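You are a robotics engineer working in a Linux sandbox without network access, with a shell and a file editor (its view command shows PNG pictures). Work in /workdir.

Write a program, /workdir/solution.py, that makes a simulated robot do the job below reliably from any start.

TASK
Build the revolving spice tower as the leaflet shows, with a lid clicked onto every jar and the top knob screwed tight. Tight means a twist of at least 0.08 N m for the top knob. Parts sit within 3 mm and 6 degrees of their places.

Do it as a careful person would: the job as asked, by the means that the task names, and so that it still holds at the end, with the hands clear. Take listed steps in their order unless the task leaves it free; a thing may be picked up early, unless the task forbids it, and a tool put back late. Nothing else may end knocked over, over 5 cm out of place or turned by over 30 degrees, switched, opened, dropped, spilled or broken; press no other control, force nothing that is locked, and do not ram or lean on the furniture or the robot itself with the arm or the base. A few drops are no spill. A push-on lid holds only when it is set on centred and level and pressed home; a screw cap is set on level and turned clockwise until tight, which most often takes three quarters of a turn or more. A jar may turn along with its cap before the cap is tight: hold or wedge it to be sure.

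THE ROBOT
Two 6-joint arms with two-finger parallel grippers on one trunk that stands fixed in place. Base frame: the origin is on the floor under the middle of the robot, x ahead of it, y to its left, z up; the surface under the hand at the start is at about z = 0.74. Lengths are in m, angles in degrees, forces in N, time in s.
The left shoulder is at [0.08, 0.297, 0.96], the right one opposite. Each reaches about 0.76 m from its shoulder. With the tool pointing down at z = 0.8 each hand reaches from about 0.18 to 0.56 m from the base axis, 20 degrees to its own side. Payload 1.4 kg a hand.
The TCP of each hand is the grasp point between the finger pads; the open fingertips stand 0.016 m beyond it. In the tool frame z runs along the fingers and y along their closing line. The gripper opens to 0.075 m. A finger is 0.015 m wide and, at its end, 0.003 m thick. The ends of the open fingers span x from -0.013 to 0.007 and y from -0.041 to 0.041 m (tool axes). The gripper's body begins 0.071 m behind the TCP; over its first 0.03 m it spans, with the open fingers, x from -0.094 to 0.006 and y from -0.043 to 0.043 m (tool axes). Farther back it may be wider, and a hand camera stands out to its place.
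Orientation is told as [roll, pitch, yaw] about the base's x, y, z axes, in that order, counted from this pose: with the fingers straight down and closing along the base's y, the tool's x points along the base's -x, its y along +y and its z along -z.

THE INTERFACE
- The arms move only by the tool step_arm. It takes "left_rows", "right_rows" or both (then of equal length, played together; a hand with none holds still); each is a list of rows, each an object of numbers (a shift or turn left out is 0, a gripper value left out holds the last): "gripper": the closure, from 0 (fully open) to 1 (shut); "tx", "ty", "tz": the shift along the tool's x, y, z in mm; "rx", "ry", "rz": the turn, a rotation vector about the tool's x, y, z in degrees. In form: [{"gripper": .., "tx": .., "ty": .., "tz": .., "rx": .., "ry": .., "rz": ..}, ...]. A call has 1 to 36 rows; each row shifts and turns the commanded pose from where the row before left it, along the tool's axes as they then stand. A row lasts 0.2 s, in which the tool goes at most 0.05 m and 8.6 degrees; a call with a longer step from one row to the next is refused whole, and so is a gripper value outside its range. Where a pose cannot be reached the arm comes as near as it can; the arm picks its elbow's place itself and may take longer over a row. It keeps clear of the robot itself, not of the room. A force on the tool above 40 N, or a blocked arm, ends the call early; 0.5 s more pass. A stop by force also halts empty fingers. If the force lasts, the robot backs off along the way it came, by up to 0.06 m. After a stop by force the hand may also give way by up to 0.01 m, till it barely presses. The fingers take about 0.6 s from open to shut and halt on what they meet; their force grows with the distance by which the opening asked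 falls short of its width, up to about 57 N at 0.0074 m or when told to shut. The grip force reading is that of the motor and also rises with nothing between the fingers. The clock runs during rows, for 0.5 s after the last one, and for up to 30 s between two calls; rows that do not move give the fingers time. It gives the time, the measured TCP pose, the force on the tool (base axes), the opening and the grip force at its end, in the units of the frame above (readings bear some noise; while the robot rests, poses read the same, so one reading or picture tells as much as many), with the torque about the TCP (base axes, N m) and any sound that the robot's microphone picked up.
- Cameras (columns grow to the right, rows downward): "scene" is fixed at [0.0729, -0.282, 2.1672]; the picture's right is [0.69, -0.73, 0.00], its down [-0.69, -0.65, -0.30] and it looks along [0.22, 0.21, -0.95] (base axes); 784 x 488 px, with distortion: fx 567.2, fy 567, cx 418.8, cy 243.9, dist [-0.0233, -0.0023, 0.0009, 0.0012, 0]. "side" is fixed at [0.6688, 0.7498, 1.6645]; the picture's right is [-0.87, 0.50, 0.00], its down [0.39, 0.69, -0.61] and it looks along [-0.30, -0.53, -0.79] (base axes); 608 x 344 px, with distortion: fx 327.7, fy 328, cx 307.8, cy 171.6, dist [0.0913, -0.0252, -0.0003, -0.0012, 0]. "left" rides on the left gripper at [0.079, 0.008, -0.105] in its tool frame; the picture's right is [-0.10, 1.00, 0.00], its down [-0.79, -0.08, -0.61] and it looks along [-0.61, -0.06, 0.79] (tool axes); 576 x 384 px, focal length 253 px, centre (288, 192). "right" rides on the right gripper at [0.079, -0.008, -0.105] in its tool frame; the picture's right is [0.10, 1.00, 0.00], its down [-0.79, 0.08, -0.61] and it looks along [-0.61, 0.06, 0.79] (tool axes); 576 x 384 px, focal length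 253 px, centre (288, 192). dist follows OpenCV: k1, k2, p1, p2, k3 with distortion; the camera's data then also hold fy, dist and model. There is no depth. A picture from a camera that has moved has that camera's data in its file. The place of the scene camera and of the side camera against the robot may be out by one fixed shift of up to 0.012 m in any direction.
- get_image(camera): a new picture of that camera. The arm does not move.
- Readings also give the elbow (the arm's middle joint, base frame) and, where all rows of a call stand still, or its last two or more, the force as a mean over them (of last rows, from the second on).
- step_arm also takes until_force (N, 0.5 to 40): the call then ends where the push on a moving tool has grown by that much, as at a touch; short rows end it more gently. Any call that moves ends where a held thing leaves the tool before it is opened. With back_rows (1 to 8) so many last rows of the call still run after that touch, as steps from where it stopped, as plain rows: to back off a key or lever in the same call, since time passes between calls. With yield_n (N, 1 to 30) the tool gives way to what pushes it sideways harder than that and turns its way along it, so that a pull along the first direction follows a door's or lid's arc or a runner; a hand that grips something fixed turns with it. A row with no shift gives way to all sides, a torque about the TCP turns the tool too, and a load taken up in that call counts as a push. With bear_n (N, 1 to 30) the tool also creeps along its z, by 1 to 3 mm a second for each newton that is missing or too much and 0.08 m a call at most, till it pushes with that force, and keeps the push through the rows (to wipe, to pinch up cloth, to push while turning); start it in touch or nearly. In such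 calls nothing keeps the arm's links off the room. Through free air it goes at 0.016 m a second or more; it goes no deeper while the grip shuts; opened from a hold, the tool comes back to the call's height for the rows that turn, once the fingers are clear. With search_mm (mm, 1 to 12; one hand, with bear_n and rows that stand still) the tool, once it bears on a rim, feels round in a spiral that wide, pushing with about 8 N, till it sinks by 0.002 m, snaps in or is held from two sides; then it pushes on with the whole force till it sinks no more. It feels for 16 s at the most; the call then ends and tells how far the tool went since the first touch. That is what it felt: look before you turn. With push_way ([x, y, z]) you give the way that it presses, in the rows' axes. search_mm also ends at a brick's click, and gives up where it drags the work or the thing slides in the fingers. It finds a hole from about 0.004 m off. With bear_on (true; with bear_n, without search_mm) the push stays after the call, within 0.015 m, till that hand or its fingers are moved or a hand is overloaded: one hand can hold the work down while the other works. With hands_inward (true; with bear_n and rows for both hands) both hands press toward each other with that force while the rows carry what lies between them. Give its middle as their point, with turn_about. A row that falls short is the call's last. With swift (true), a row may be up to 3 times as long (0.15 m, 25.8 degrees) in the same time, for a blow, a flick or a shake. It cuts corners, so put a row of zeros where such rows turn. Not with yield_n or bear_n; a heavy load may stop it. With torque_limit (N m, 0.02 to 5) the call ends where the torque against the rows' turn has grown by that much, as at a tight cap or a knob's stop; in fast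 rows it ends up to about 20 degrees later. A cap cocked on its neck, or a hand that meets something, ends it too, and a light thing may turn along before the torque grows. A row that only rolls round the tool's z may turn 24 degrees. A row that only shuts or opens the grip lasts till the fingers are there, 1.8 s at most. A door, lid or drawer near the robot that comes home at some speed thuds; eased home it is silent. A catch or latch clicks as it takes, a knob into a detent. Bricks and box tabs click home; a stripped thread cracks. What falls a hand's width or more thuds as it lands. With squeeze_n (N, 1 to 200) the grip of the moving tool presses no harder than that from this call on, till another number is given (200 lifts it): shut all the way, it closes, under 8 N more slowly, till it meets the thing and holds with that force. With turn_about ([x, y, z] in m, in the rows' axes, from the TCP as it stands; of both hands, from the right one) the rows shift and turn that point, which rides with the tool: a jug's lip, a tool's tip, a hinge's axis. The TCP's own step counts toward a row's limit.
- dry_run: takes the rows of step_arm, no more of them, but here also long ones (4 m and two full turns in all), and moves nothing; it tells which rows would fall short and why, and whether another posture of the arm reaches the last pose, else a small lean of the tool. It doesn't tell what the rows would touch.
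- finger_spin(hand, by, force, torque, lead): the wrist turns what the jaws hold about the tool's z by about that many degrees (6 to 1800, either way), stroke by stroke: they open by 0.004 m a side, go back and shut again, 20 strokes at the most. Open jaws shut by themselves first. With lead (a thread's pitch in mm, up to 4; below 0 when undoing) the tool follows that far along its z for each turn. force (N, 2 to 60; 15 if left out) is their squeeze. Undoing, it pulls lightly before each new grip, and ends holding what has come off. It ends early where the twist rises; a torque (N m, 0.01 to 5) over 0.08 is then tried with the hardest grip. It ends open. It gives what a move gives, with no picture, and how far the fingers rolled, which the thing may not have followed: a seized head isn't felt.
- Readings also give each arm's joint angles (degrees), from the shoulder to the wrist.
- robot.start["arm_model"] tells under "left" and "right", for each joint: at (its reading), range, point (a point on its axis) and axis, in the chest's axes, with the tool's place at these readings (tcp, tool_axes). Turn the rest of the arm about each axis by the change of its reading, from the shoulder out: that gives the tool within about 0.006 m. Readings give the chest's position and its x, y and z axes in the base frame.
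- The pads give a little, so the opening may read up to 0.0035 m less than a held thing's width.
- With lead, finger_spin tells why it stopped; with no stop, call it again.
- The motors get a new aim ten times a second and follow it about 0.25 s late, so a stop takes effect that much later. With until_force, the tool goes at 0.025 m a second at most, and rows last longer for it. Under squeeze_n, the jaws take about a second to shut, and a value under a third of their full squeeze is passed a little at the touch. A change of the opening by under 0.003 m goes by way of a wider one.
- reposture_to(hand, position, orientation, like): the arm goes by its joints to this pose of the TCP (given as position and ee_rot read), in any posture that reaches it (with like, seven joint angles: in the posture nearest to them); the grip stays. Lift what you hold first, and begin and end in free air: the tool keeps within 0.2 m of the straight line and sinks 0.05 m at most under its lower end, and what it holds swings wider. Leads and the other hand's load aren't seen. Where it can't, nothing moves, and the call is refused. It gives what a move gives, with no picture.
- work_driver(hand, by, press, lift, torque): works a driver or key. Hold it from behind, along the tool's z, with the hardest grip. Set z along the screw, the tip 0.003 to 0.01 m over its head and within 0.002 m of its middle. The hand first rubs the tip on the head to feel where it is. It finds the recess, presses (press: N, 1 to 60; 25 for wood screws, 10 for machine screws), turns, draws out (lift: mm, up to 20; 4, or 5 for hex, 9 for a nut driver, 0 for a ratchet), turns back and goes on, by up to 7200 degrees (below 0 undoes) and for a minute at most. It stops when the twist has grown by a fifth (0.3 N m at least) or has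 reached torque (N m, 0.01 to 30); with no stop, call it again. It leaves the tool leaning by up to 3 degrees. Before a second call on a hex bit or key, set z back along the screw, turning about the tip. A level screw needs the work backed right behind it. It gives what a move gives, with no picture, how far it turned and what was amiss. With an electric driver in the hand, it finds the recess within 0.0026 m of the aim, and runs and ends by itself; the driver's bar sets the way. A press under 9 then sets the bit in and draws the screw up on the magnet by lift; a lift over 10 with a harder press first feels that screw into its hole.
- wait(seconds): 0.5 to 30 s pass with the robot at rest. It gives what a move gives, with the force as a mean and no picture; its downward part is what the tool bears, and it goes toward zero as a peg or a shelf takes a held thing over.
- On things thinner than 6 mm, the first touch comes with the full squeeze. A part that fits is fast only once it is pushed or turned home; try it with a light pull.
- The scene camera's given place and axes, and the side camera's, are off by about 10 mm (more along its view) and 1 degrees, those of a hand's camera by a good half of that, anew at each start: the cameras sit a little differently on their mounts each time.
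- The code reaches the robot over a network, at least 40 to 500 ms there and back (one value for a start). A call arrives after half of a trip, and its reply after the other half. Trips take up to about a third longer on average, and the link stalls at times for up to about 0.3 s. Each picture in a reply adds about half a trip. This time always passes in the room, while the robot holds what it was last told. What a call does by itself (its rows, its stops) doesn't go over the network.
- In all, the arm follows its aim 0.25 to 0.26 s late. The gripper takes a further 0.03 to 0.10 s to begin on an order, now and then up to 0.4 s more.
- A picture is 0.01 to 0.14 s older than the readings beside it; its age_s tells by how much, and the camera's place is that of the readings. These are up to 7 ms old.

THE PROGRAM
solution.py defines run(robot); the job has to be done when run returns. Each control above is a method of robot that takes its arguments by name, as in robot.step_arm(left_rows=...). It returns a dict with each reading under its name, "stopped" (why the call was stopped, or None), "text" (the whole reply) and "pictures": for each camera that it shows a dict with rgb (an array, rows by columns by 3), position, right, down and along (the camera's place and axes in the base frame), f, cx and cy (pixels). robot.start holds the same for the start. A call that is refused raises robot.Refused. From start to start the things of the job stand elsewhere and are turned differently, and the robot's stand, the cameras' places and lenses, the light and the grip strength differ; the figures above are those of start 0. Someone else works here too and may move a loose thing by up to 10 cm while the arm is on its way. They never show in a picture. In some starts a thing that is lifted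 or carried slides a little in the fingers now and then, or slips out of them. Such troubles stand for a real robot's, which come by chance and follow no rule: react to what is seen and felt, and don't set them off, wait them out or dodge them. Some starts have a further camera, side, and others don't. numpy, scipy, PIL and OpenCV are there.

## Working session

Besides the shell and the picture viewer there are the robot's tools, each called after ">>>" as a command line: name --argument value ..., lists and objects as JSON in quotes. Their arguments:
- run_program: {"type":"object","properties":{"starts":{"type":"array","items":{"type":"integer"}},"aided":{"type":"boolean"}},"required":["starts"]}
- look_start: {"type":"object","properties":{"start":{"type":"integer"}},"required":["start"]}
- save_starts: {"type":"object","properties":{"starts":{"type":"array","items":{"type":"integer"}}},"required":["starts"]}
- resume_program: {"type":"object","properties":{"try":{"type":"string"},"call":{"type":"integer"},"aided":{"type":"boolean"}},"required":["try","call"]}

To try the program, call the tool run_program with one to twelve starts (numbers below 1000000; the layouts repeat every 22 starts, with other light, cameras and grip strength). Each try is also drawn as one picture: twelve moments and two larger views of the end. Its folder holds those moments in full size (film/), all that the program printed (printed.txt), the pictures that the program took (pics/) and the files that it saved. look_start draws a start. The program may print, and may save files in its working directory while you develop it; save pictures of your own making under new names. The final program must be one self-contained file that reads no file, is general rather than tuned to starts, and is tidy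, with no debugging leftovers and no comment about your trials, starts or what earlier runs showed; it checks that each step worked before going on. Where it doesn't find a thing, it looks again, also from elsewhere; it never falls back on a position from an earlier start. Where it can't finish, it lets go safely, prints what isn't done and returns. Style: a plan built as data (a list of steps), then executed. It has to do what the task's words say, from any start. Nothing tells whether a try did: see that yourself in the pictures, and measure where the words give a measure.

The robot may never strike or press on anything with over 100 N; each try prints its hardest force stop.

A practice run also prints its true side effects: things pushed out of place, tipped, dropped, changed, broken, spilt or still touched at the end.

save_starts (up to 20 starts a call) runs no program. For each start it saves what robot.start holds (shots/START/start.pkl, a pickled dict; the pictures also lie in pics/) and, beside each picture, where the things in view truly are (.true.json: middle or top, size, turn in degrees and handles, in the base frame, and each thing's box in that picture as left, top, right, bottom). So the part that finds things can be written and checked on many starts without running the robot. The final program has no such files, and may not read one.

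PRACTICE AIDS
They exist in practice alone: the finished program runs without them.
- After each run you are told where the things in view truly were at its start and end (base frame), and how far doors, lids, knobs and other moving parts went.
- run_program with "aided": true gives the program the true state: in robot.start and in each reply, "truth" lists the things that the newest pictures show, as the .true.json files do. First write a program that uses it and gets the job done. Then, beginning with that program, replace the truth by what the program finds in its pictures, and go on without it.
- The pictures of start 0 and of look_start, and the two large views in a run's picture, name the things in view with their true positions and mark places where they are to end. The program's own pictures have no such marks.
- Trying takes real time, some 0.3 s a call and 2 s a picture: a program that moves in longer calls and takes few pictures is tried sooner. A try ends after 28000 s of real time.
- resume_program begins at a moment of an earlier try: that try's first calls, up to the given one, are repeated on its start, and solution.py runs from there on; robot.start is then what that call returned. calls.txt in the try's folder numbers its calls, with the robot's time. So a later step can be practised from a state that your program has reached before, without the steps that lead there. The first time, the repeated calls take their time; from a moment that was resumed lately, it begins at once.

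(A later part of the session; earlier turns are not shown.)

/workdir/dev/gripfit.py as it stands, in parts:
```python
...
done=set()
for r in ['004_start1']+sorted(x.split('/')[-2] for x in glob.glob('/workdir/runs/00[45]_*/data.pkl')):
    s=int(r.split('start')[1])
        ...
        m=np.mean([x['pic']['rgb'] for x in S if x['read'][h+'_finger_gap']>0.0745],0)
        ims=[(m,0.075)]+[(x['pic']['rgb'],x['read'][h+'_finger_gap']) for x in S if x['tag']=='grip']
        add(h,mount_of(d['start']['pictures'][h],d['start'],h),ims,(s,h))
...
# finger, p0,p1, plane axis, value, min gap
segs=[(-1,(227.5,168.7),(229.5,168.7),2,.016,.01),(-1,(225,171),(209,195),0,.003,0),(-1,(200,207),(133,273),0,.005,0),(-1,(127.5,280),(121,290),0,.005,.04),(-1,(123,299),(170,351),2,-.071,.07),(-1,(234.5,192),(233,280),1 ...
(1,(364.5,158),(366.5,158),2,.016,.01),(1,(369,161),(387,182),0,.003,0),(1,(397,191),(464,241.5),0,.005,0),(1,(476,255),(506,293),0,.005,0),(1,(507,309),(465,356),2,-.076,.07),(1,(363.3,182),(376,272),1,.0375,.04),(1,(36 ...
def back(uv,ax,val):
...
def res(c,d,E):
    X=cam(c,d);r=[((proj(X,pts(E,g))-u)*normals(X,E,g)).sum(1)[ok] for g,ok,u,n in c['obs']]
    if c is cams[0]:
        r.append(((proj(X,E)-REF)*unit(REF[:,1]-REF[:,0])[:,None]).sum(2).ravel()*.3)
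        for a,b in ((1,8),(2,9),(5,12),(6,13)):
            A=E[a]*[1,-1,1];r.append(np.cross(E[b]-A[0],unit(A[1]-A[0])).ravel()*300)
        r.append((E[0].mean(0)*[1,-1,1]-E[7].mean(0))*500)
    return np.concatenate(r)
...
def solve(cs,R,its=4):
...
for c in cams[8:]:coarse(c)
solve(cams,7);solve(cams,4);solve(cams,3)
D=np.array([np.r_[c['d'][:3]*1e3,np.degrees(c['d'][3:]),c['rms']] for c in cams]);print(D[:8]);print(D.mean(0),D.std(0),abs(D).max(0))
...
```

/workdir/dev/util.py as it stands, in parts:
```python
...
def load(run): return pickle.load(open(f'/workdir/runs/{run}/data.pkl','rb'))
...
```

View /workdir/dev/v.png

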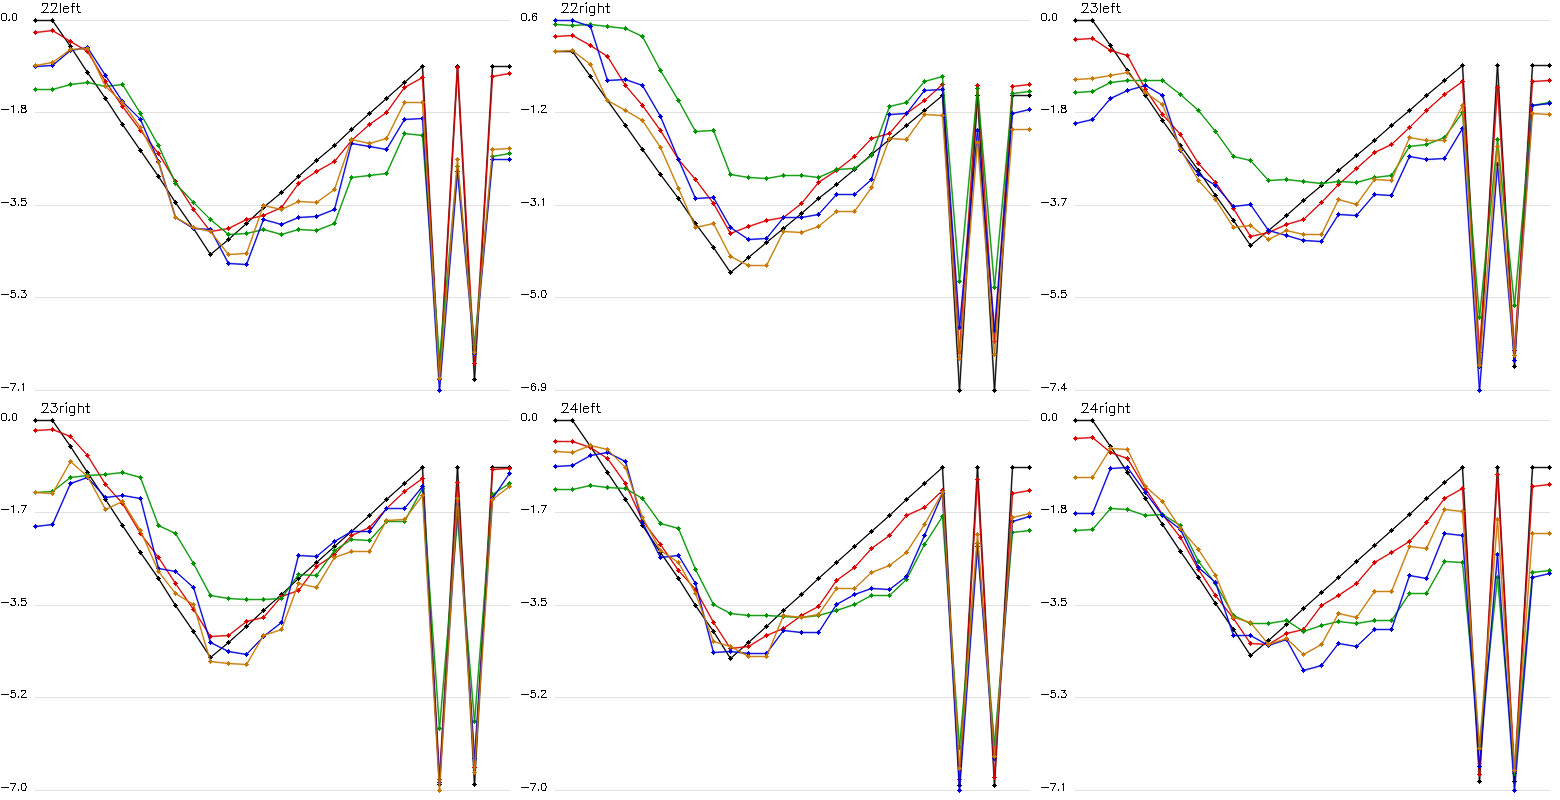

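```bash
cd /workdir
cd dev; sed -i "s/'\/workdir\/runs\/00\[45\]_\*\/data.pkl'/'\/workdir\/runs\/00[45]_*\/data.pkl'/" gripfit.py
python3 - <<'E'
s=open('gripfit.py').read()
s=s.replace("for x in S if x['tag']=='grip']","for x in S if x['tag']=='grip' and x['read'][h+'_finger_gap']>.01]")
s=s.replace("(-1,(200,207),(133,273),0,.005,0)","(-1,(200,207),(133,273),0,.005,.07)").replace("(1,(397,191),(464,241.5),0,.005,0),(1,(476,255),(506,293),0,.005,0)","(1,(397,191),(464,241.5),0,.005,.07),(1,(476,255),(506,293),0,.005,0)")
s=s.replace("for a,b in ((1,8),(2,9),(5,12),(6,13))","for a,b in ((1,8),(5,12),(6,13))")
s=s.replace("solve(cams,7);solve(cams,4);solve(cams,3)","solve(cams,7,2);solve(cams,5,2);solve(cams,4,2);solve(cams,3,2);solve(cams,3,2)")
open('gripfit.py','w').write(s)
E
OMP_NUM_THREADS=1 python3 gripfit.py | tail -28; python3 - <<'E'
from util import *
print([[x['read'][x['cam']+'_finger_gap'] for x in load(f'005_start{s}')['shots'] if x['tag']=='grip'] for s in (22,23,24,26)])
E
```

```text
68 3 0.07657593059456799 8256
68 3 0.07665266956626265 8258
[[ 1.392 -4.063 -3.031  0.301  0.083 -0.34   0.053]
 [-5.995 -2.199 -2.328  0.202  0.367 -0.419  0.102]
 [ 2.35  -1.595 -7.319  0.06  -0.035  0.005  0.072]
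 [ 7.882 -4.348 -5.096 -0.195 -0.131 -0.799  0.084]
 [ 0.614  3.385 -6.28  -0.3    0.421 -0.055  0.063]
 [11.737  0.555 -8.815  0.54   0.344  0.439  0.128]
 [-4.063 -3.715  5.463 -0.345 -0.107  0.492  0.076]
 [-3.361  0.561  1.505 -0.054  0.587 -0.093  0.087]]
[-0.012  0.213  0.565  0.032  0.004 -0.074  0.079] [6.063 3.204 6.412 0.404 0.325 0.368 0.02 ] [14.769  7.446 16.985  0.986  0.743  0.812  0.138]
   (-1, 10, (5.7, -39.6, 15.9), (5.5, -38.5, 15.9)),
   (-1, 0, (5.6, -44.5, -7.9), (5.7, -40.6, 13.6)),
   (-1, 70, (5.6, -62.4, -52.0), (5.8, -47.2, -16.3)),
   (-1, 40, (5.6, -62.8, -59.2), (5.5, -62.9, -55.1)),
   (-1, 70, (-41.0, -62.1, -61.3), (3.2, -62.2, -61.3)),
   (-1, 40, (-8.9, -37.3, 12.4), (-43.4, -39.4, -24.8)),
   (-1, 40, (2.5, -38.0, 17.1), (-4.7, -37.6, 16.0)),
   (1, 10, (5.5, 38.5, 16.0), (5.8, 39.6, 15.9)),
   (1, 0, (5.6, 40.7, 13.4), (5.6, 44.4, -6.9)),
   (1, 70, (5.7, 46.5, -14.6), (5.6, 59.8, -46.0)),
   (1, 0, (4.2, 62.0, -50.9), (3.8, 62.3, -65.4)),
   (1, 70, (-0.6, 63.0, -68.1), (-38.5, 63.1, -68.0)),
   (1, 40, (-42.8, 39.3, -24.5), (-8.4, 37.3, 12.7)),
   (1, 40, (-3.6, 37.6, 16.3), (2.7, 37.9, 17.0)),
   (1, 70, (6.2, 7.5, -63.1), (6.2, 20.7, -63.1)),
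   (1, 70, (1.7, 2.2, -68.0), (1.9, 2.0, -64.1)),
   (0, 70, (-1.5, -20.4, -69.5), (-1.4, -4.1, -69.6)),
[[0.0299, 0.0306], [0.0295, 0.0301], [0.03, 0.0303], [0.0296, 0.0296]]
```

```bash
cd /workdir && ls -la . src dev runs | head -100 && cat src/kin.py
```

```text
.:
total 44
drwxr-xr-x  8 agent agent 4096 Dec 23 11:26 .
drwxr-xr-x 22 root  root  4096 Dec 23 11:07 ..
drwxr-xr-x  2 agent agent 4096 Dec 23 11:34 dev
drwxr-xr-x  2 agent agent 4096 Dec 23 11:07 pics
drwxr-xr-x 19 agent agent 4096 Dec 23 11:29 runs
drwxr-xr-x 24 agent agent 4096 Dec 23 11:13 shots
-rw-r--r--  1 agent agent 8117 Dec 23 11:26 solution.py
drwxr-xr-x  2 agent agent 4096 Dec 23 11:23 src
drwxr-xr-x  3 agent agent 4096 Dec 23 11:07 start0

dev:
total 98224
drwxr-xr-x 2 agent agent     4096 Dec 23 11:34 .
drwxr-xr-x 8 agent agent     4096 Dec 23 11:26 ..
-rw-r--r-- 1 agent agent     6636 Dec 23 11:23 ba0.py
-rw-r--r-- 1 agent agent     1705 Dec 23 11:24 ba1.py
-rw-r--r-- 1 agent agent 19745658 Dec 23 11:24 ba_1.pkl
-rw-r--r-- 1 agent agent 25058600 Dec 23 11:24 ba_3.pkl
-rw-r--r-- 1 agent agent 23065859 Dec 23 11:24 ba_6.pkl
-rw-r--r-- 1 agent agent 22402508 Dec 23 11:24 ba_9.pkl
-rw-r--r-- 1 agent agent     1984 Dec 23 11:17 col1.py
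-rw-r--r-- 1 agent agent     1836 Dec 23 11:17 exp1.py
-rw-r--r-- 1 agent agent     1938 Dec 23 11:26 exp2.py
-rw-r--r-- 1 agent agent     6646 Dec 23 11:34 gripfit.py
-rw-r--r-- 1 agent agent      724 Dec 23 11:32 id1.py
-rw-r--r-- 1 agent agent     1981 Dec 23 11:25 km.py
-rw-r--r-- 1 agent agent   845415 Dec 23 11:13 leaf.png
-rw-r--r-- 1 agent agent      865 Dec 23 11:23 lib.py
-rw-r--r-- 1 agent agent  3035907 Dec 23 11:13 m0.png
-rw-r--r-- 1 agent agent  3315709 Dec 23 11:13 m1.png
-rw-r--r-- 1 agent agent    11421 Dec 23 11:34 mounts.pkl
-rw-r--r-- 1 agent agent   378914 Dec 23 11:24 poses.pkl
-rw-r--r-- 1 agent agent      758 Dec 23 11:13 summ.py
-rw-r--r-- 1 agent agent      769 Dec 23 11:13 summ2.py
-rw-r--r-- 1 agent agent      935 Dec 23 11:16 tk.py
-rw-r--r-- 1 agent agent     1802 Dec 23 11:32 util.py
-rw-r--r-- 1 agent agent   613266 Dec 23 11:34 v.png
-rw-r--r-- 1 agent agent  2016473 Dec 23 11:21 v2.png

runs:
total 76
drwxr-xr-x 19 agent agent 4096 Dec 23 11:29 .
drwxr-xr-x  8 agent agent 4096 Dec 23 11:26 ..
drwxr-xr-x  4 agent agent 4096 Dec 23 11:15 003_start0
drwxr-xr-x  4 agent agent 4096 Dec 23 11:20 004_start1
drwxr-xr-x  4 agent agent 4096 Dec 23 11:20 004_start3
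drwxr-xr-x  4 agent agent 4096 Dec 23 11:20 004_start6
drwxr-xr-x  4 agent agent 4096 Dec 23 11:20 004_start9
drwxr-xr-x  4 agent agent 4096 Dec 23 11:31 005_start22
drwxr-xr-x  4 agent agent 4096 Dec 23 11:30 005_start23
drwxr-xr-x  4 agent agent 4096 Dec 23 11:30 005_start24
drwxr-xr-x  4 agent agent 4096 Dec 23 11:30 005_start26
drwxr-xr-x  4 agent agent 4096 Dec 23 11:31 005_start27
drwxr-xr-x  4 agent agent 4096 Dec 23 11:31 005_start28
drwxr-xr-x  4 agent agent 4096 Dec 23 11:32 005_start29
drwxr-xr-x  4 agent agent 4096 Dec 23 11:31 005_start30
drwxr-xr-x  4 agent agent 4096 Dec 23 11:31 005_start32
drwxr-xr-x  4 agent agent 4096 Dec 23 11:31 005_start33
drwxr-xr-x  4 agent agent 4096 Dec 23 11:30 005_start34
drwxr-xr-x  4 agent agent 4096 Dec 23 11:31 005_start35

src:
total 28
drwxr-xr-x 2 agent agent 4096 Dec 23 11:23 .
drwxr-xr-x 8 agent agent 4096 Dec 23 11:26 ..
-rw-r--r-- 1 agent agent 4832 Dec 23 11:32 kin.py
-rw-r--r-- 1 agent agent 1855 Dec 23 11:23 shapes.py
-rw-r--r-- 1 agent agent 6758 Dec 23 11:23 vision.py
import math
import cv2
import numpy as np
from scipy.spatial.transform import Rotation

# ---------------------------------------------------------------- geometry

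UP = np.array([0.0, 0.0, 1.0])
SIDE = {"left": 1.0, "right": -1.0}
UPPER_ARM, FOREARM, FOREARM_KINK = 0.264, math.hypot(0.245, 0.06), math.atan2(0.06, 0.245)
SHOULDER_OUT, WRIST_LINK, HAND_LENGTH, HAND_OFFSET = 0.02, 0.0741, 0.1662, 0.044
JOINT_LOW = np.radians([-148, -88, 16, -88, 2, -118])
JOINT_HIGH = np.radians([173, 118, 175, 88, 178, 118])


def unit(v):
    v = np.asarray(v, float)
    return v / (np.linalg.norm(v, axis=-1, keepdims=True) + 1e-12)


def rot(vector):
    return cv2.Rodrigues(np.asarray(vector, float))[0]


def rotvec(matrix):
    return Rotation.from_matrix(matrix).as_rotvec()


def rot_x(a):
    c, s = math.cos(a), math.sin(a)
    return np.array([[1, 0, 0], [0, c, -s], [0, s, c]])


def rot_y(a):
    c, s = math.cos(a), math.sin(a)
    return np.array([[c, 0, s], [0, 1, 0], [-s, 0, c]])


def rot_z(a):
    c, s = math.cos(a), math.sin(a)
    return np.array([[c, -s, 0], [s, c, 0], [0, 0, 1]])


def pose(rotation=None, position=(0, 0, 0)):
    out = np.eye(4)
    if rotation is not None:
        out[:3, :3] = rotation
    out[:3, 3] = position
    return out


def inverse(T):
    return pose(T[:3, :3].T, -T[:3, :3].T @ T[:3, 3])


def apply(T, points):
    return np.asarray(points) @ T[:3, :3].T + T[:3, 3]


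def shifted(T, shift):
    return pose(T[:3, :3], T[:3, 3] + shift)


def nudged(T, twist):
    """T shifted, and turned about its own origin, along the base axes."""
    return pose(rot(twist[3:]) @ T[:3, :3], T[:3, 3] + twist[:3])


def difference(A, B):
    """The twist that nudges B onto A."""
    return np.r_[A[:3, 3] - B[:3, 3], rotvec(A[:3, :3] @ B[:3, :3].T)]


def tool_pose(position, heading, lean):
    """Fingers closing on a level line, leaning forward from straight down."""
    return pose(rot_z(heading) @ rot_y(math.pi - lean), position)


def shoulder(hand):
    return np.array([0.06, 0.3 * SIDE[hand], 0.96])


def bearing(hand, position):
    d = np.asarray(position)[:2] - shoulder(hand)[:2]
    return math.atan2(d[1], d[0])


def chain(hand, q):
    """The tool pose, and a point and the axis of every joint."""
    s = SIDE[hand]
    R1 = rot_z(-s * q[0])
    p1 = shoulder(hand)
    p2 = p1 + SHOULDER_OUT * R1[:, 0]
    a = q[1] + q[2] - FOREARM_KINK
    p3 = p2 + UPPER_ARM * (math.sin(q[1]) * R1[:, 0] + math.cos(q[1]) * UP)
    p4 = p3 + FOREARM * (math.sin(a) * R1[:, 0] + math.cos(a) * UP)
    R4 = R1 @ rot_y(q[1] + q[2] + q[3])
    p5 = p4 + WRIST_LINK * R4[:, 2]
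    R5 = R4 @ rot_x(-s * (q[4] - math.pi / 2))
    R6 = R5 @ rot_z(-s * q[5])
    tool = pose(R6, p5 + HAND_LENGTH * R6[:, 2] + HAND_OFFSET * R6[:, 0])
    axes = [-s * UP, R1[:, 1], R1[:, 1], R1[:, 1], -s * R4[:, 0], -s * R5[:, 2]]
    return tool, np.array([p1, p2, p3, p4, p5, p5]), np.array(axes)


def jacobian(hand, q):
    tool, points, axes = chain(hand, q)
    return np.vstack([np.cross(axes, tool[:3, 3] - points).T, axes.T])


def solve_joints(hand, T, margin=0.0):
    """Joint angles for a tool pose, or None where it is out of reach."""
    s = SIDE[hand]
    wrist = T[:3, 3] - HAND_LENGTH * T[:3, 2] - HAND_OFFSET * T[:3, 0] - shoulder(hand)
    azimuth = math.atan2(wrist[1], wrist[0])
    R = rot_z(-azimuth) @ T[:3, :3]
    pitch = math.atan2(R[0, 2], R[2, 2]) % (2 * math.pi)
    swing = -math.asin(max(-1.0, min(1.0, R[1, 2])))
    rest = rot_x(-swing) @ rot_y(-pitch) @ R
    roll = math.atan2(rest[1, 0], rest[0, 0])
    out = math.hypot(wrist[0], wrist[1]) - SHOULDER_OUT - WRIST_LINK * math.sin(pitch)
    up = wrist[2] - WRIST_LINK * math.cos(pitch)
    cos_elbow = (out * out + up * up - UPPER_ARM ** 2 - FOREARM ** 2) / (2 * UPPER_ARM * FOREARM)
    if abs(cos_elbow) > 1:
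        return None
    elbow = math.acos(cos_elbow)
    lift = math.atan2(out, up) - math.atan2(FOREARM * math.sin(elbow), UPPER_ARM + FOREARM * cos_elbow)
    elbow += FOREARM_KINK
    q = np.array([-s * azimuth, lift, elbow, pitch - lift - elbow, math.pi / 2 - s * swing, -s * roll])
    if (q < JOINT_LOW + margin).any() or (q > JOINT_HIGH - margin).any():
        return None
    return q


def read_pose(reply, hand):
    turn = Rotation.from_euler("xyz", reply[hand + "_ee_rot"], degrees=True).as_matrix()
    return pose(turn @ rot_y(math.pi), reply[hand + "_position"])


def read_joints(reply, hand):
    """The motors' angles, made finer than their rounding by the tool reading."""
    q = np.radians(np.delete(reply[hand + "_joint angles"], 2))
    weight = np.array([1 / 0.00015] * 3 + [1 / 0.0015] * 3)
    J = jacobian(hand, q) * weight[:, None]
    miss = difference(read_pose(reply, hand), chain(hand, q)[0]) * weight
    return q + np.linalg.solve(J.T @ J + np.eye(6) / 0.0007 ** 2, J.T @ miss)
```

```bash
cd /workdir && cat src/shapes.py src/vision.py dev/util.py dev/lib.py dev/col1.py dev/exp2.py dev/km.py
```

```text
# ---------------------------------------------------------------- the parts

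TABLE_Z, MAT_Z = 0.74, 0.749
MM = 0.001
GREY = np.array([1, 1, 1], np.float32) / 3


class Shape:
    """A part as upright tubes (x, y, outer radius, inner radius, bottom, top), given in mm.

    tint is the mix of red, green and blue in which the part is brighter than what is behind it.
    """

    def __init__(self, name, tint, tubes, clear=False):
        self.name, self.clear = name, clear
        self.tint = np.array(tint, np.float32)
        self.tubes = np.array(tubes, float) * MM
        self.radius = self.tubes[:, 2].max()
        self.height = self.tubes[:, 5].max()
        self.pockets = self.tubes[np.abs(self.tubes[:, :2]).sum(1) > 0]


def pockets(at, outer, inner, bottom, top):
    return [(at * x, at * y, outer, inner, bottom, top) for x, y in ((1, 0), (0, 1), (-1, 0), (0, -1))]


BROWN, CREAM, GLASS = (0.5, -0.8, -0.2), (0.6, 0.4, 0.0), (0.33, 0.33, 0.34)
FOOT = Shape("foot", BROWN, [(0, 0, 70, 0, 0, 8), (0, 0, 5, 0, 8, 168), (0, 0, 3, 0, 168, 178)])
LARGE_CAROUSEL = Shape("large carousel", BROWN,
                       [(0, 0, 73, 0, 0, 4), (0, 0, 11, 5.5, 4, 30)] + pockets(45, 25.5, 23, 4, 14))
SMALL_CAROUSEL = Shape("small carousel", CREAM,
                       [(0, 0, 65, 0, 0, 4), (0, 0, 11, 5.5, 4, 62)] + pockets(42, 21.5, 19, 4, 14))
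LARGE_JAR = Shape("large jar", GLASS, [(0, 0, 22, 0, 0, 47), (0, 0, 20.5, 18.5, 47, 55)], clear=True)
SMALL_JAR = Shape("small jar", GLASS, [(0, 0, 18, 0, 0, 38), (0, 0, 16.5, 14.5, 38, 46)], clear=True)
LARGE_LID = Shape("red lid", (0.7, -0.7, 0), [(0, 0, 23, 0, 0, 13)])
SMALL_LID = Shape("yellow lid", (0.2, 0.6, -0.7), [(0, 0, 19, 0, 0, 13)])
SPACER = Shape("spacer tube", (0.2, 0.4, 0.4), [(0, 0, 11, 6, 0, 55)])
KNOB = Shape("top knob", BROWN, [(0, 0, 9, 0, 0, 12), (0, 0, 15, 0, 12, 24)])

# ---------------------------------------------------------------- pictures


def sample(image, uv):
    """Bilinear samples of an image at an array of pixel places."""
    flat = np.nan_to_num(np.asarray(uv, np.float32).reshape(-1, 2)).clip(-1e4, 1e4)
    count = len(flat)
    grid = np.zeros((count // 512 + 1) * 512 * 2, np.float32).reshape(-1, 2)
    grid[:count] = flat
    out = cv2.remap(image, grid.reshape(-1, 512, 2), None, cv2.INTER_LINEAR, borderMode=cv2.BORDER_REPLICATE)
    return out.reshape((-1,) + image.shape[2:])[:count].reshape(np.shape(uv)[:-1] + image.shape[2:])


class View:
    """A picture with the best known pose T of its camera."""

    def __init__(self, camera, picture):
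        self.camera = camera
        self.image = cv2.GaussianBlur(np.asarray(picture["rgb"], np.float32), (0, 0), 0.6)
        axes = np.array([picture["right"], picture["down"], picture["along"]], float).T
        self.T = self.given = pose(rot(rotvec(axes)), picture["position"])
        self.f = np.array([picture["f"], picture.get("fy", picture["f"])], float)
        self.centre = np.array([picture["cx"], picture["cy"]]) - 0.5
        self.dist = np.asarray(picture["dist"], float) if picture.get("dist") is not None else None
        self.free = np.zeros(self.image.shape[:2], np.float32)
        self.free[3:-3, 3:-3] = 1

    @property
    def eye(self):
        return self.T[:3, 3]

    def distort(self, xy):
        if self.dist is None:
            return xy
        k1, k2, p1, p2, k3 = self.dist
        x, y = xy[..., 0], xy[..., 1]
        r2 = np.minimum(x * x + y * y, 2.0)
        scale = 1 + r2 * (k1 + r2 * (k2 + r2 * k3))
        return np.stack([x * scale + 2 * p1 * x * y + p2 * (r2 + 2 * x * x),
                         y * scale + 2 * p2 * x * y + p1 * (r2 + 2 * y * y)], -1)

    def project(self, points):
        p = (np.asarray(points) - self.eye) @ self.T[:3, :3]
        return self.distort(p[..., :2] / np.maximum(p[..., 2:], 1e-3)) * self.f + self.centre

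    def rays(self, uv):
        seen = (np.asarray(uv, float) - self.centre) / self.f
        xy = seen
        for _ in range(5):
            xy = xy + seen - self.distort(xy)
        return unit(np.concatenate([xy, np.ones_like(xy[..., :1])], -1) @ self.T[:3, :3].T)

    def on_plane(self, uv, z):
        ray = self.rays(uv)
        return self.eye + ray * (z - self.eye[2]) / np.minimum(ray[..., 2:], -1e-3)

    def shows(self, uv):
        return sample(self.free, uv) > 0.99

    def normals(self, points, tangents):
        """Pixel places of edge points, and the normals to the left of their tangents."""
        uv = self.project(points)
        along = unit(self.project(points + 1e-5 * tangents) - uv)
        return uv, np.stack([along[..., 1], -along[..., 0]], -1)

    def slopes(self, points, normals):
        """How many pixels an edge moves along its normal for a metre along each base axis."""
        uv = self.project(points)
        return np.stack([((self.project(points + 1e-6 * e) - uv) * normals).sum(-1) for e in np.eye(3)], -1) * 1e6


def hidden(shape, T, points, eye, pad=-0.0003):
    """Which of the points the part hides from the eye."""
    back = inverse(T)
    p = apply(back, points)[:, None, :]
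    d = apply(back, eye) - p
    x, y, outer, inner, bottom, top = shape.tubes.T
    rise = np.where(np.abs(d[..., 2]) < 1e-9, 1e-9, d[..., 2])
    ta, tb = (bottom - pad - p[..., 2]) / rise, (top + pad - p[..., 2]) / rise
    t0, t1 = np.maximum(np.minimum(ta, tb), 0), np.minimum(np.maximum(ta, tb), 1)
    px, py, dx, dy = p[..., 0] - x, p[..., 1] - y, d[..., 0], d[..., 1]
    nearest = np.clip(-(px * dx + py * dy) / (dx * dx + dy * dy + 1e-12), t0, t1)
    r0, r1, least = (np.hypot(px + t * dx, py + t * dy) for t in (t0, t1, nearest))
    return ((t0 < t1) & (least < outer + pad) & (np.maximum(r0, r1) > inner - pad)).any(1)


def outline(shape, T, view, spacing=3.0):
    """The part's visible edges: points and tangents in its own frame, and which lie on its silhouette.

    On the silhouette the normal of View.normals points away from the part.
    """
    eye = apply(inverse(T), view.eye)
    step = spacing * np.linalg.norm(eye - UP * shape.height / 2) / view.f[0]
    points, tangents, tags = [], [], []
    for k, (x, y, outer, inner, bottom, top) in enumerate(shape.tubes):
        for j, (radius, z) in enumerate(((outer, top), (outer, bottom), (inner, top), (inner, bottom))):
            if radius > 0:
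                a = np.linspace(0, 2 * np.pi, int(np.clip(2 * np.pi * radius / step, 12, 120)), endpoint=False)
                points.append(np.c_[x + radius * np.cos(a), y + radius * np.sin(a), z + 0 * a])
                tangents.append(np.c_[-np.sin(a), np.cos(a), 0 * a])
                tags.append(np.full(len(a), 10 * k + j))
        away = math.hypot(eye[0] - x, eye[1] - y)
        if away > outer:
            count = int((top - bottom) * away / math.hypot(away, eye[2] - top) / step)
            z = bottom + (top - bottom) * (np.arange(count) + 0.5) / max(count, 1)
            for side in (-1, 1):
                a = math.atan2(eye[1] - y, eye[0] - x) + side * math.acos(outer / away)
                points.append(np.c_[x + outer * math.cos(a) + 0 * z, y + outer * math.sin(a) + 0 * z, z])
                tangents.append(np.tile(UP, (count, 1)))
                tags.append(np.full(count, 10 * k + 4))
    points, tangents, tags = np.vstack(points), np.vstack(tangents), np.concatenate(tags)
    keep = ~hidden(shape, np.eye(4), points, eye)
    points, tangents, tags = points[keep], tangents[keep], tags[keep]
    aside = unit(np.cross(tangents, points - eye)) * step / spacing
    left, right = (hidden(shape, np.eye(4), eye + 3 * (points + s * aside - eye), eye, 0) for s in (1, -1))
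    tangents[left & ~right] *= -1
    return points, tangents, left ^ right, tags


def find_edges(view, uv, normals, signed, tint, reach):
    """The offset along each normal to the likeliest edge, and that edge's contrast."""
    offsets = np.arange(-reach - 2, reach + 2.01, 0.5)
    profile = sample(view.image, uv[:, None] + offsets[None, :, None] * normals[:, None])
    drop = profile[:, :-4] - profile[:, 4:]
    offsets = offsets[2:-2]
    contrast = np.where(signed[:, None], drop @ tint, np.sqrt((drop * drop).mean(-1)))
    middle = contrast[:, 1:-1]
    peaks = (middle >= contrast[:, :-2]) & (middle > contrast[:, 2:])
    liking = np.sqrt(np.maximum(middle, 0)) * peaks * np.exp(-(offsets[1:-1] / reach) ** 2)
    rows, best = np.arange(len(uv)), liking.argmax(1) + 1
    a, b, c = (contrast[rows, best + k] for k in (-1, 0, 1))
    offset = offsets[best] + 0.25 * np.clip((a - c) / np.minimum(a - 2 * b + c, -1e-6), -1, 1)
    return offset, np.where(liking.max(1) > 0, b, 0)
import sys,pickle,glob,json,numpy as np,cv2
sys.path.insert(0,'/workdir/src')
from PIL import Image
np.set_printoptions(precision=3,suppress=True,linewidth=220)
def montage(ims,cols,path='/workdir/dev/v.png',labels=None):
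    h=max(i.shape[0] for i in ims);w=max(i.shape[1] for i in ims)
    rows=(len(ims)+cols-1)//cols
    W=np.zeros((rows*h,cols*w,3),np.uint8)
    for k,i in enumerate(ims):
        i=np.ascontiguousarray(np.clip(i,0,255).astype(np.uint8))
        if i.ndim==2:i=np.dstack([i]*3)
        i=i.copy()
        if labels: cv2.putText(i,str(labels[k]),(3,13),0,0.45,(0,255,0),1)
        W[(k//cols)*h:(k//cols)*h+i.shape[0],(k%cols)*w:(k%cols)*w+i.shape[1]]=i
    Image.fromarray(W).save(path)
def crop(im,u,v,r,z,gamma=1,ry=None):
    ry=ry or r
    M=np.array([[z,0,-(u-r)*z],[0,z,-(v-ry)*z]],float)
    o=cv2.warpAffine(im,M,(int(2*r*z),int(2*ry*z)),flags=cv2.INTER_CUBIC)
    return (255*(o/255.)**gamma).astype(np.uint8)
def load(run): return pickle.load(open(f'/workdir/runs/{run}/data.pkl','rb'))
def plot(series,w=520,h=300,title='',ylim=None):
    im=np.full((h,w,3),255,np.uint8);cols=[(0,0,0),(220,0,0),(0,150,0),(0,0,220),(200,120,0),(160,0,160),(0,160,160)]
    ys=np.concatenate([s[1] for s in series]);xs=np.concatenate([s[0] for s in series]);lo,hi=ylim or (ys.min(),ys.max()+1e-9)
    f=lambda x,y:(int(35+(x-xs.min())/(np.ptp(xs)+1e-9)*(w-45)),int(h-10-(y-lo)/(hi-lo)*(h-30)))
    for y in np.linspace(lo,hi,5): cv2.line(im,f(xs.min(),y),f(xs.max(),y),(225,225,225));cv2.putText(im,'%.1f'%y,(0,f(0,y)[1]),0,.35,(0,0,0))
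    for k,(x,y) in enumerate(series):
        P=[f(a,b) for a,b in zip(x,y)];cv2.polylines(im,[np.array(P)],False,cols[k%7],1,cv2.LINE_AA)
        for p in P:cv2.circle(im,p,2,cols[k%7],-1)
    cv2.putText(im,title,(40,12),0,.45,(0,0,0));return im
from util import *
import os
for f in os.environ.get('MODS','kin shapes vision').split():
    exec(compile(open(f'/workdir/src/{f}.py').read(),f'/workdir/src/{f}.py','exec'))
NAMES={'spice tower foot':FOOT,'large carousel':LARGE_CAROUSEL,'small carousel':SMALL_CAROUSEL,'large spice jar':LARGE_JAR,'small spice jar':SMALL_JAR,'large spice jar lid':LARGE_LID,'small spice jar lid':SMALL_LID,'spacer tube':SPACER,'top knob':KNOB}
def overlay(view,things,u,v,r,z,gamma=.7,ry=None,sp=None):
    ry=ry or r
    o=crop(view.image.clip(0,255).astype(np.uint8),u,v,r,z,gamma,ry)
    for sh,T in things:
        out=outline(sh,T,view,sp or 8/z);p,s=out[0],out[2]
        for w,k in zip(view.project(apply(T,p)),s):
            w=np.clip((w-[u-r,v-ry])*z,-9999,9999); cv2.circle(o,(int(w[0]*16),int(w[1]*16)),12,(0,255,0) if k else (0,255,255),-1,cv2.LINE_AA,4)
    return o

import pickle, time
class Rig:
    def __init__(self, robot):
        self.robot=robot; self.last=robot.start
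        self.cmd={h:tool_pose(read_pose(robot.start,h)[:3,3],0,0) for h in SIDE}
        self.log=[]; self.shots=[]
    def rows(self,h,poses,grip=None):
        out=[];T=self.cmd[h]
        for P in poses:
            D=inverse(T)@P; r=np.degrees(rotvec(D[:3,:3])); t=D[:3,3]*1e3
            row=dict(zip(('tx','ty','tz','rx','ry','rz'),map(float,[*t,*r])))
            if grip is not None: row['gripper']=grip
            out.append(row);T=P
        self.cmd[h]=T
        return out
    def path(self,h,T,n=None):
        q0=solve_joints(h,self.cmd[h],-.1);q1=solve_joints(h,T)
        if n is None:
            for n in range(1,80):
                P=[chain(h,q0+(q1-q0)*k/n)[0] for k in range(n+1)]
                if all(np.linalg.norm(a[:3,3]-b[:3,3])<.045 and np.linalg.norm(rotvec(a[:3,:3].T@b[:3,:3]))<np.radians(8) for a,b in zip(P,P[1:])): return n
        return [chain(h,q0+(q1-q0)*k/n)[0] for k in range(1,n+1)]
    def go(self,grip=None,**tg):
        n=max(self.path(h,T) for h,T in tg.items())
        P={h:self.path(h,T,n)+[T] for h,T in tg.items()}
        for i in range(0,n+1,36):
            self.step(**{h+'_rows':self.rows(h,p[i:i+36],grip) for h,p in P.items()})
    def step(self,**kw):
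        self.last=self.robot.step_arm(**kw)
        if self.last['stopped']: print('STOP',self.last['stopped'])
        self.log.append(({h:c.copy() for h,c in self.cmd.items()},{k:v for k,v in self.last.items() if k!='truth'}))
        return self.last
    def shot(self,cam,tag=''):
        r=self.robot.get_image(camera=cam)
        self.shots.append(dict(cam=cam,tag=tag,pic=r['pictures'][cam],read={k:v for k,v in self.last.items() if k not in('truth','pictures')},truth=r.get('truth'),cmd={h:c.copy() for h,c in self.cmd.items()}))
    def save(self):
        pickle.dump(dict(log=self.log,shots=self.shots,start=self.robot.start),open('data.pkl','wb'))
def look_pose(h,target,turn,height):
    best=None
    for lean in np.radians(np.arange(-10,51,5)):
        hd=bearing(h,target)+turn
        back=(height+0.09-0.75)*math.tan(lean+math.radians(15))
        T=tool_pose([0,0,0],hd,lean); c=T[:3,:3]@[.079,0,-.105]
        T[:3,3]=[target[0]-back*math.cos(hd)-c[0],target[1]-back*math.sin(hd)-c[1],height]
        if solve_joints(h,T,np.radians(4)) is not None and T[0,3]+c[0]>0.1: return T
def run(robot):
    t0=time.time()
    g=Rig(robot); rad=np.radians
    truth=robot.start['truth']; foot=np.array([t for t in truth if 'foot' in t['name']][0]['centre'])
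    park={h:tool_pose([0.12,0.56*s,1.0],s*rad(75),rad(10)) for h,s in SIDE.items()}
    g.go(**park); g.shot('scene','parked')
    if 'side' in robot.start['pictures']: g.shot('side','parked')
    for h,s in SIDE.items():
        for dx,dy,turn,z in((-.17,.42,20,.98),(0.03,.45,-20,1.0),(.17,.33,10,.98),(0,.15,-25,1.02),(-.15,.2,35,1.0),(-.17,0,-15,.98),(-.03,0,20,1.0)):
            T=look_pose(h,foot+[dx,dy*s,0],rad(turn)*s,z)
            if T is None: continue
            g.go(**{h:T}); g.shot(h,'cal')
            if dy==.45:
                g.step(**{h+'_rows':[{'gripper':.6}]*2}); g.shot(h,'grip'); g.step(**{h+'_rows':[{'gripper':0}]*2})
        g.go(**{h:park[h]})
    g.ident=len(g.log)
    for r,lean in((.55,35),(.3,15)):
        B={h:tool_pose(shoulder(h)+[r*math.cos(rad(80)),s*r*math.sin(rad(80)),0.0],s*rad(80),rad(lean)) for h,s in SIDE.items()}
        g.go(**B); q={h:solve_joints(h,B[h]) for h in SIDE}
        seq=[(5,5),(0,10)]+[(-.5,1)]*9+[(.3,1)]*12+[(-6,2),(6,2),(-6,12),(6,12),(0,30)] if r>.5 else [(5,5)]+[(-.7,1)]*6+[(5,5),(-5,5)]
        for d,n in seq:
            dq=rad(d)*np.array([1,1,-1,1,1,1])
            g.step(**{h+'_rows':g.rows(h,[chain(h,q[h]+dq*k/n)[0] for k in range(1,n+1)]) for h in SIDE})
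            for h in SIDE: q[h]=q[h]+dq
    g.save(); print(g.ident,round(time.time()-t0))
from lib import *
from scipy.optimize import least_squares
def loads(h,q):
    T,P,A=chain(h,q)
    ms=[(1.2,(P[1]+P[2])/2,1),(0.85,(P[2]+P[3])/2,2),(0.45,(P[3]+P[4])/2,3),(1.0,P[4]+.05*T[:3,2],5)]
    return np.array([sum(np.cross(c-P[j],-9.81*m*UP)@A[j] for m,c,k in ms if k>=j) for j in range(6)])
def model(h,q,x,dq=None):
    T=chain(h,q+x[:6]+x[12:18]*loads(h,q)+(x[24:30]*np.tanh(dq/.003) if dq is not None else 0))[0]
    S=pose(None,shoulder(h))
    return S@pose(rot(x[9:12]),x[6:9])@inverse(S)@T@pose(rot(x[21:24]),x[18:21])
def fit(DD,h,sig):
    sig=np.array(sig,float);ii=np.nonzero(sig)[0]
    for d in DD:
        d['qq']=solve_joints(h,read_pose(d['read'],h),-1);d['dq']=d['qq']-solve_joints(h,d['cmd'][h],-1)
    def errs(x):
        E=[]
        for d in DD:
            T=model(h,d['qq'],x,d['dq']);Tt=d['T']@inverse(d['X']);E.append(np.r_[(Tt[:3,3]-T[:3,3])*1e3,np.degrees(rotvec(Tt[:3,:3]@T[:3,:3].T))])
        return np.array(E)
    def full(y): x=np.zeros(30);x[ii]=y*sig[ii];return x
    y=least_squares(lambda y:np.r_[(errs(full(y))/[1,1,1,.25,.25,.25]).ravel(),y],np.zeros(len(ii)),loss='soft_l1',max_nfev=12).x
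    return full(y),errs(full(y))
if __name__=='__main__':
  D=pickle.load(open('poses.pkl','rb'))
  np.set_printoptions(precision=2)
  z=[0]*3
  for name,sig in (('off+flex',[.05]*6+z+z+[0,.003,.003,.01,.01,0]+z*4),('tool+flex',z*4+[0,.003,.003,.01,.01,0]+[.02]*3+[.1]*3+z*2),('off+base',[.05]*6+[.02]*3+z*7),('off+base+flex',[.05]*6+[.02]*3+z+[0,.003,.003,.01,.01,0]+z*4),('all',[.05]*6+[.02]*3+[.02]*3+[0,.003,.003,.01,.01,0]+[.002]*3+[.005]*3+[.005]*6)):
    print(name)
    for s in (9,1,6,3):
      for h in SIDE:
        DD=[d for d in D if d['s']==s and d['h']==h and d['q']<.5]
        x,E=fit(DD,h,sig)
        print(s,h[0],np.median(abs(E),0)*1.48,*([np.degrees(x[:6]).round(1),(x[6:9]*1e3).round(1),np.degrees(x[13:17])] if name=='off+base+flex' else [np.degrees(x[9:11]),x[18:21]*1e3,np.degrees(x[24:])] if name=='all' else []))
```

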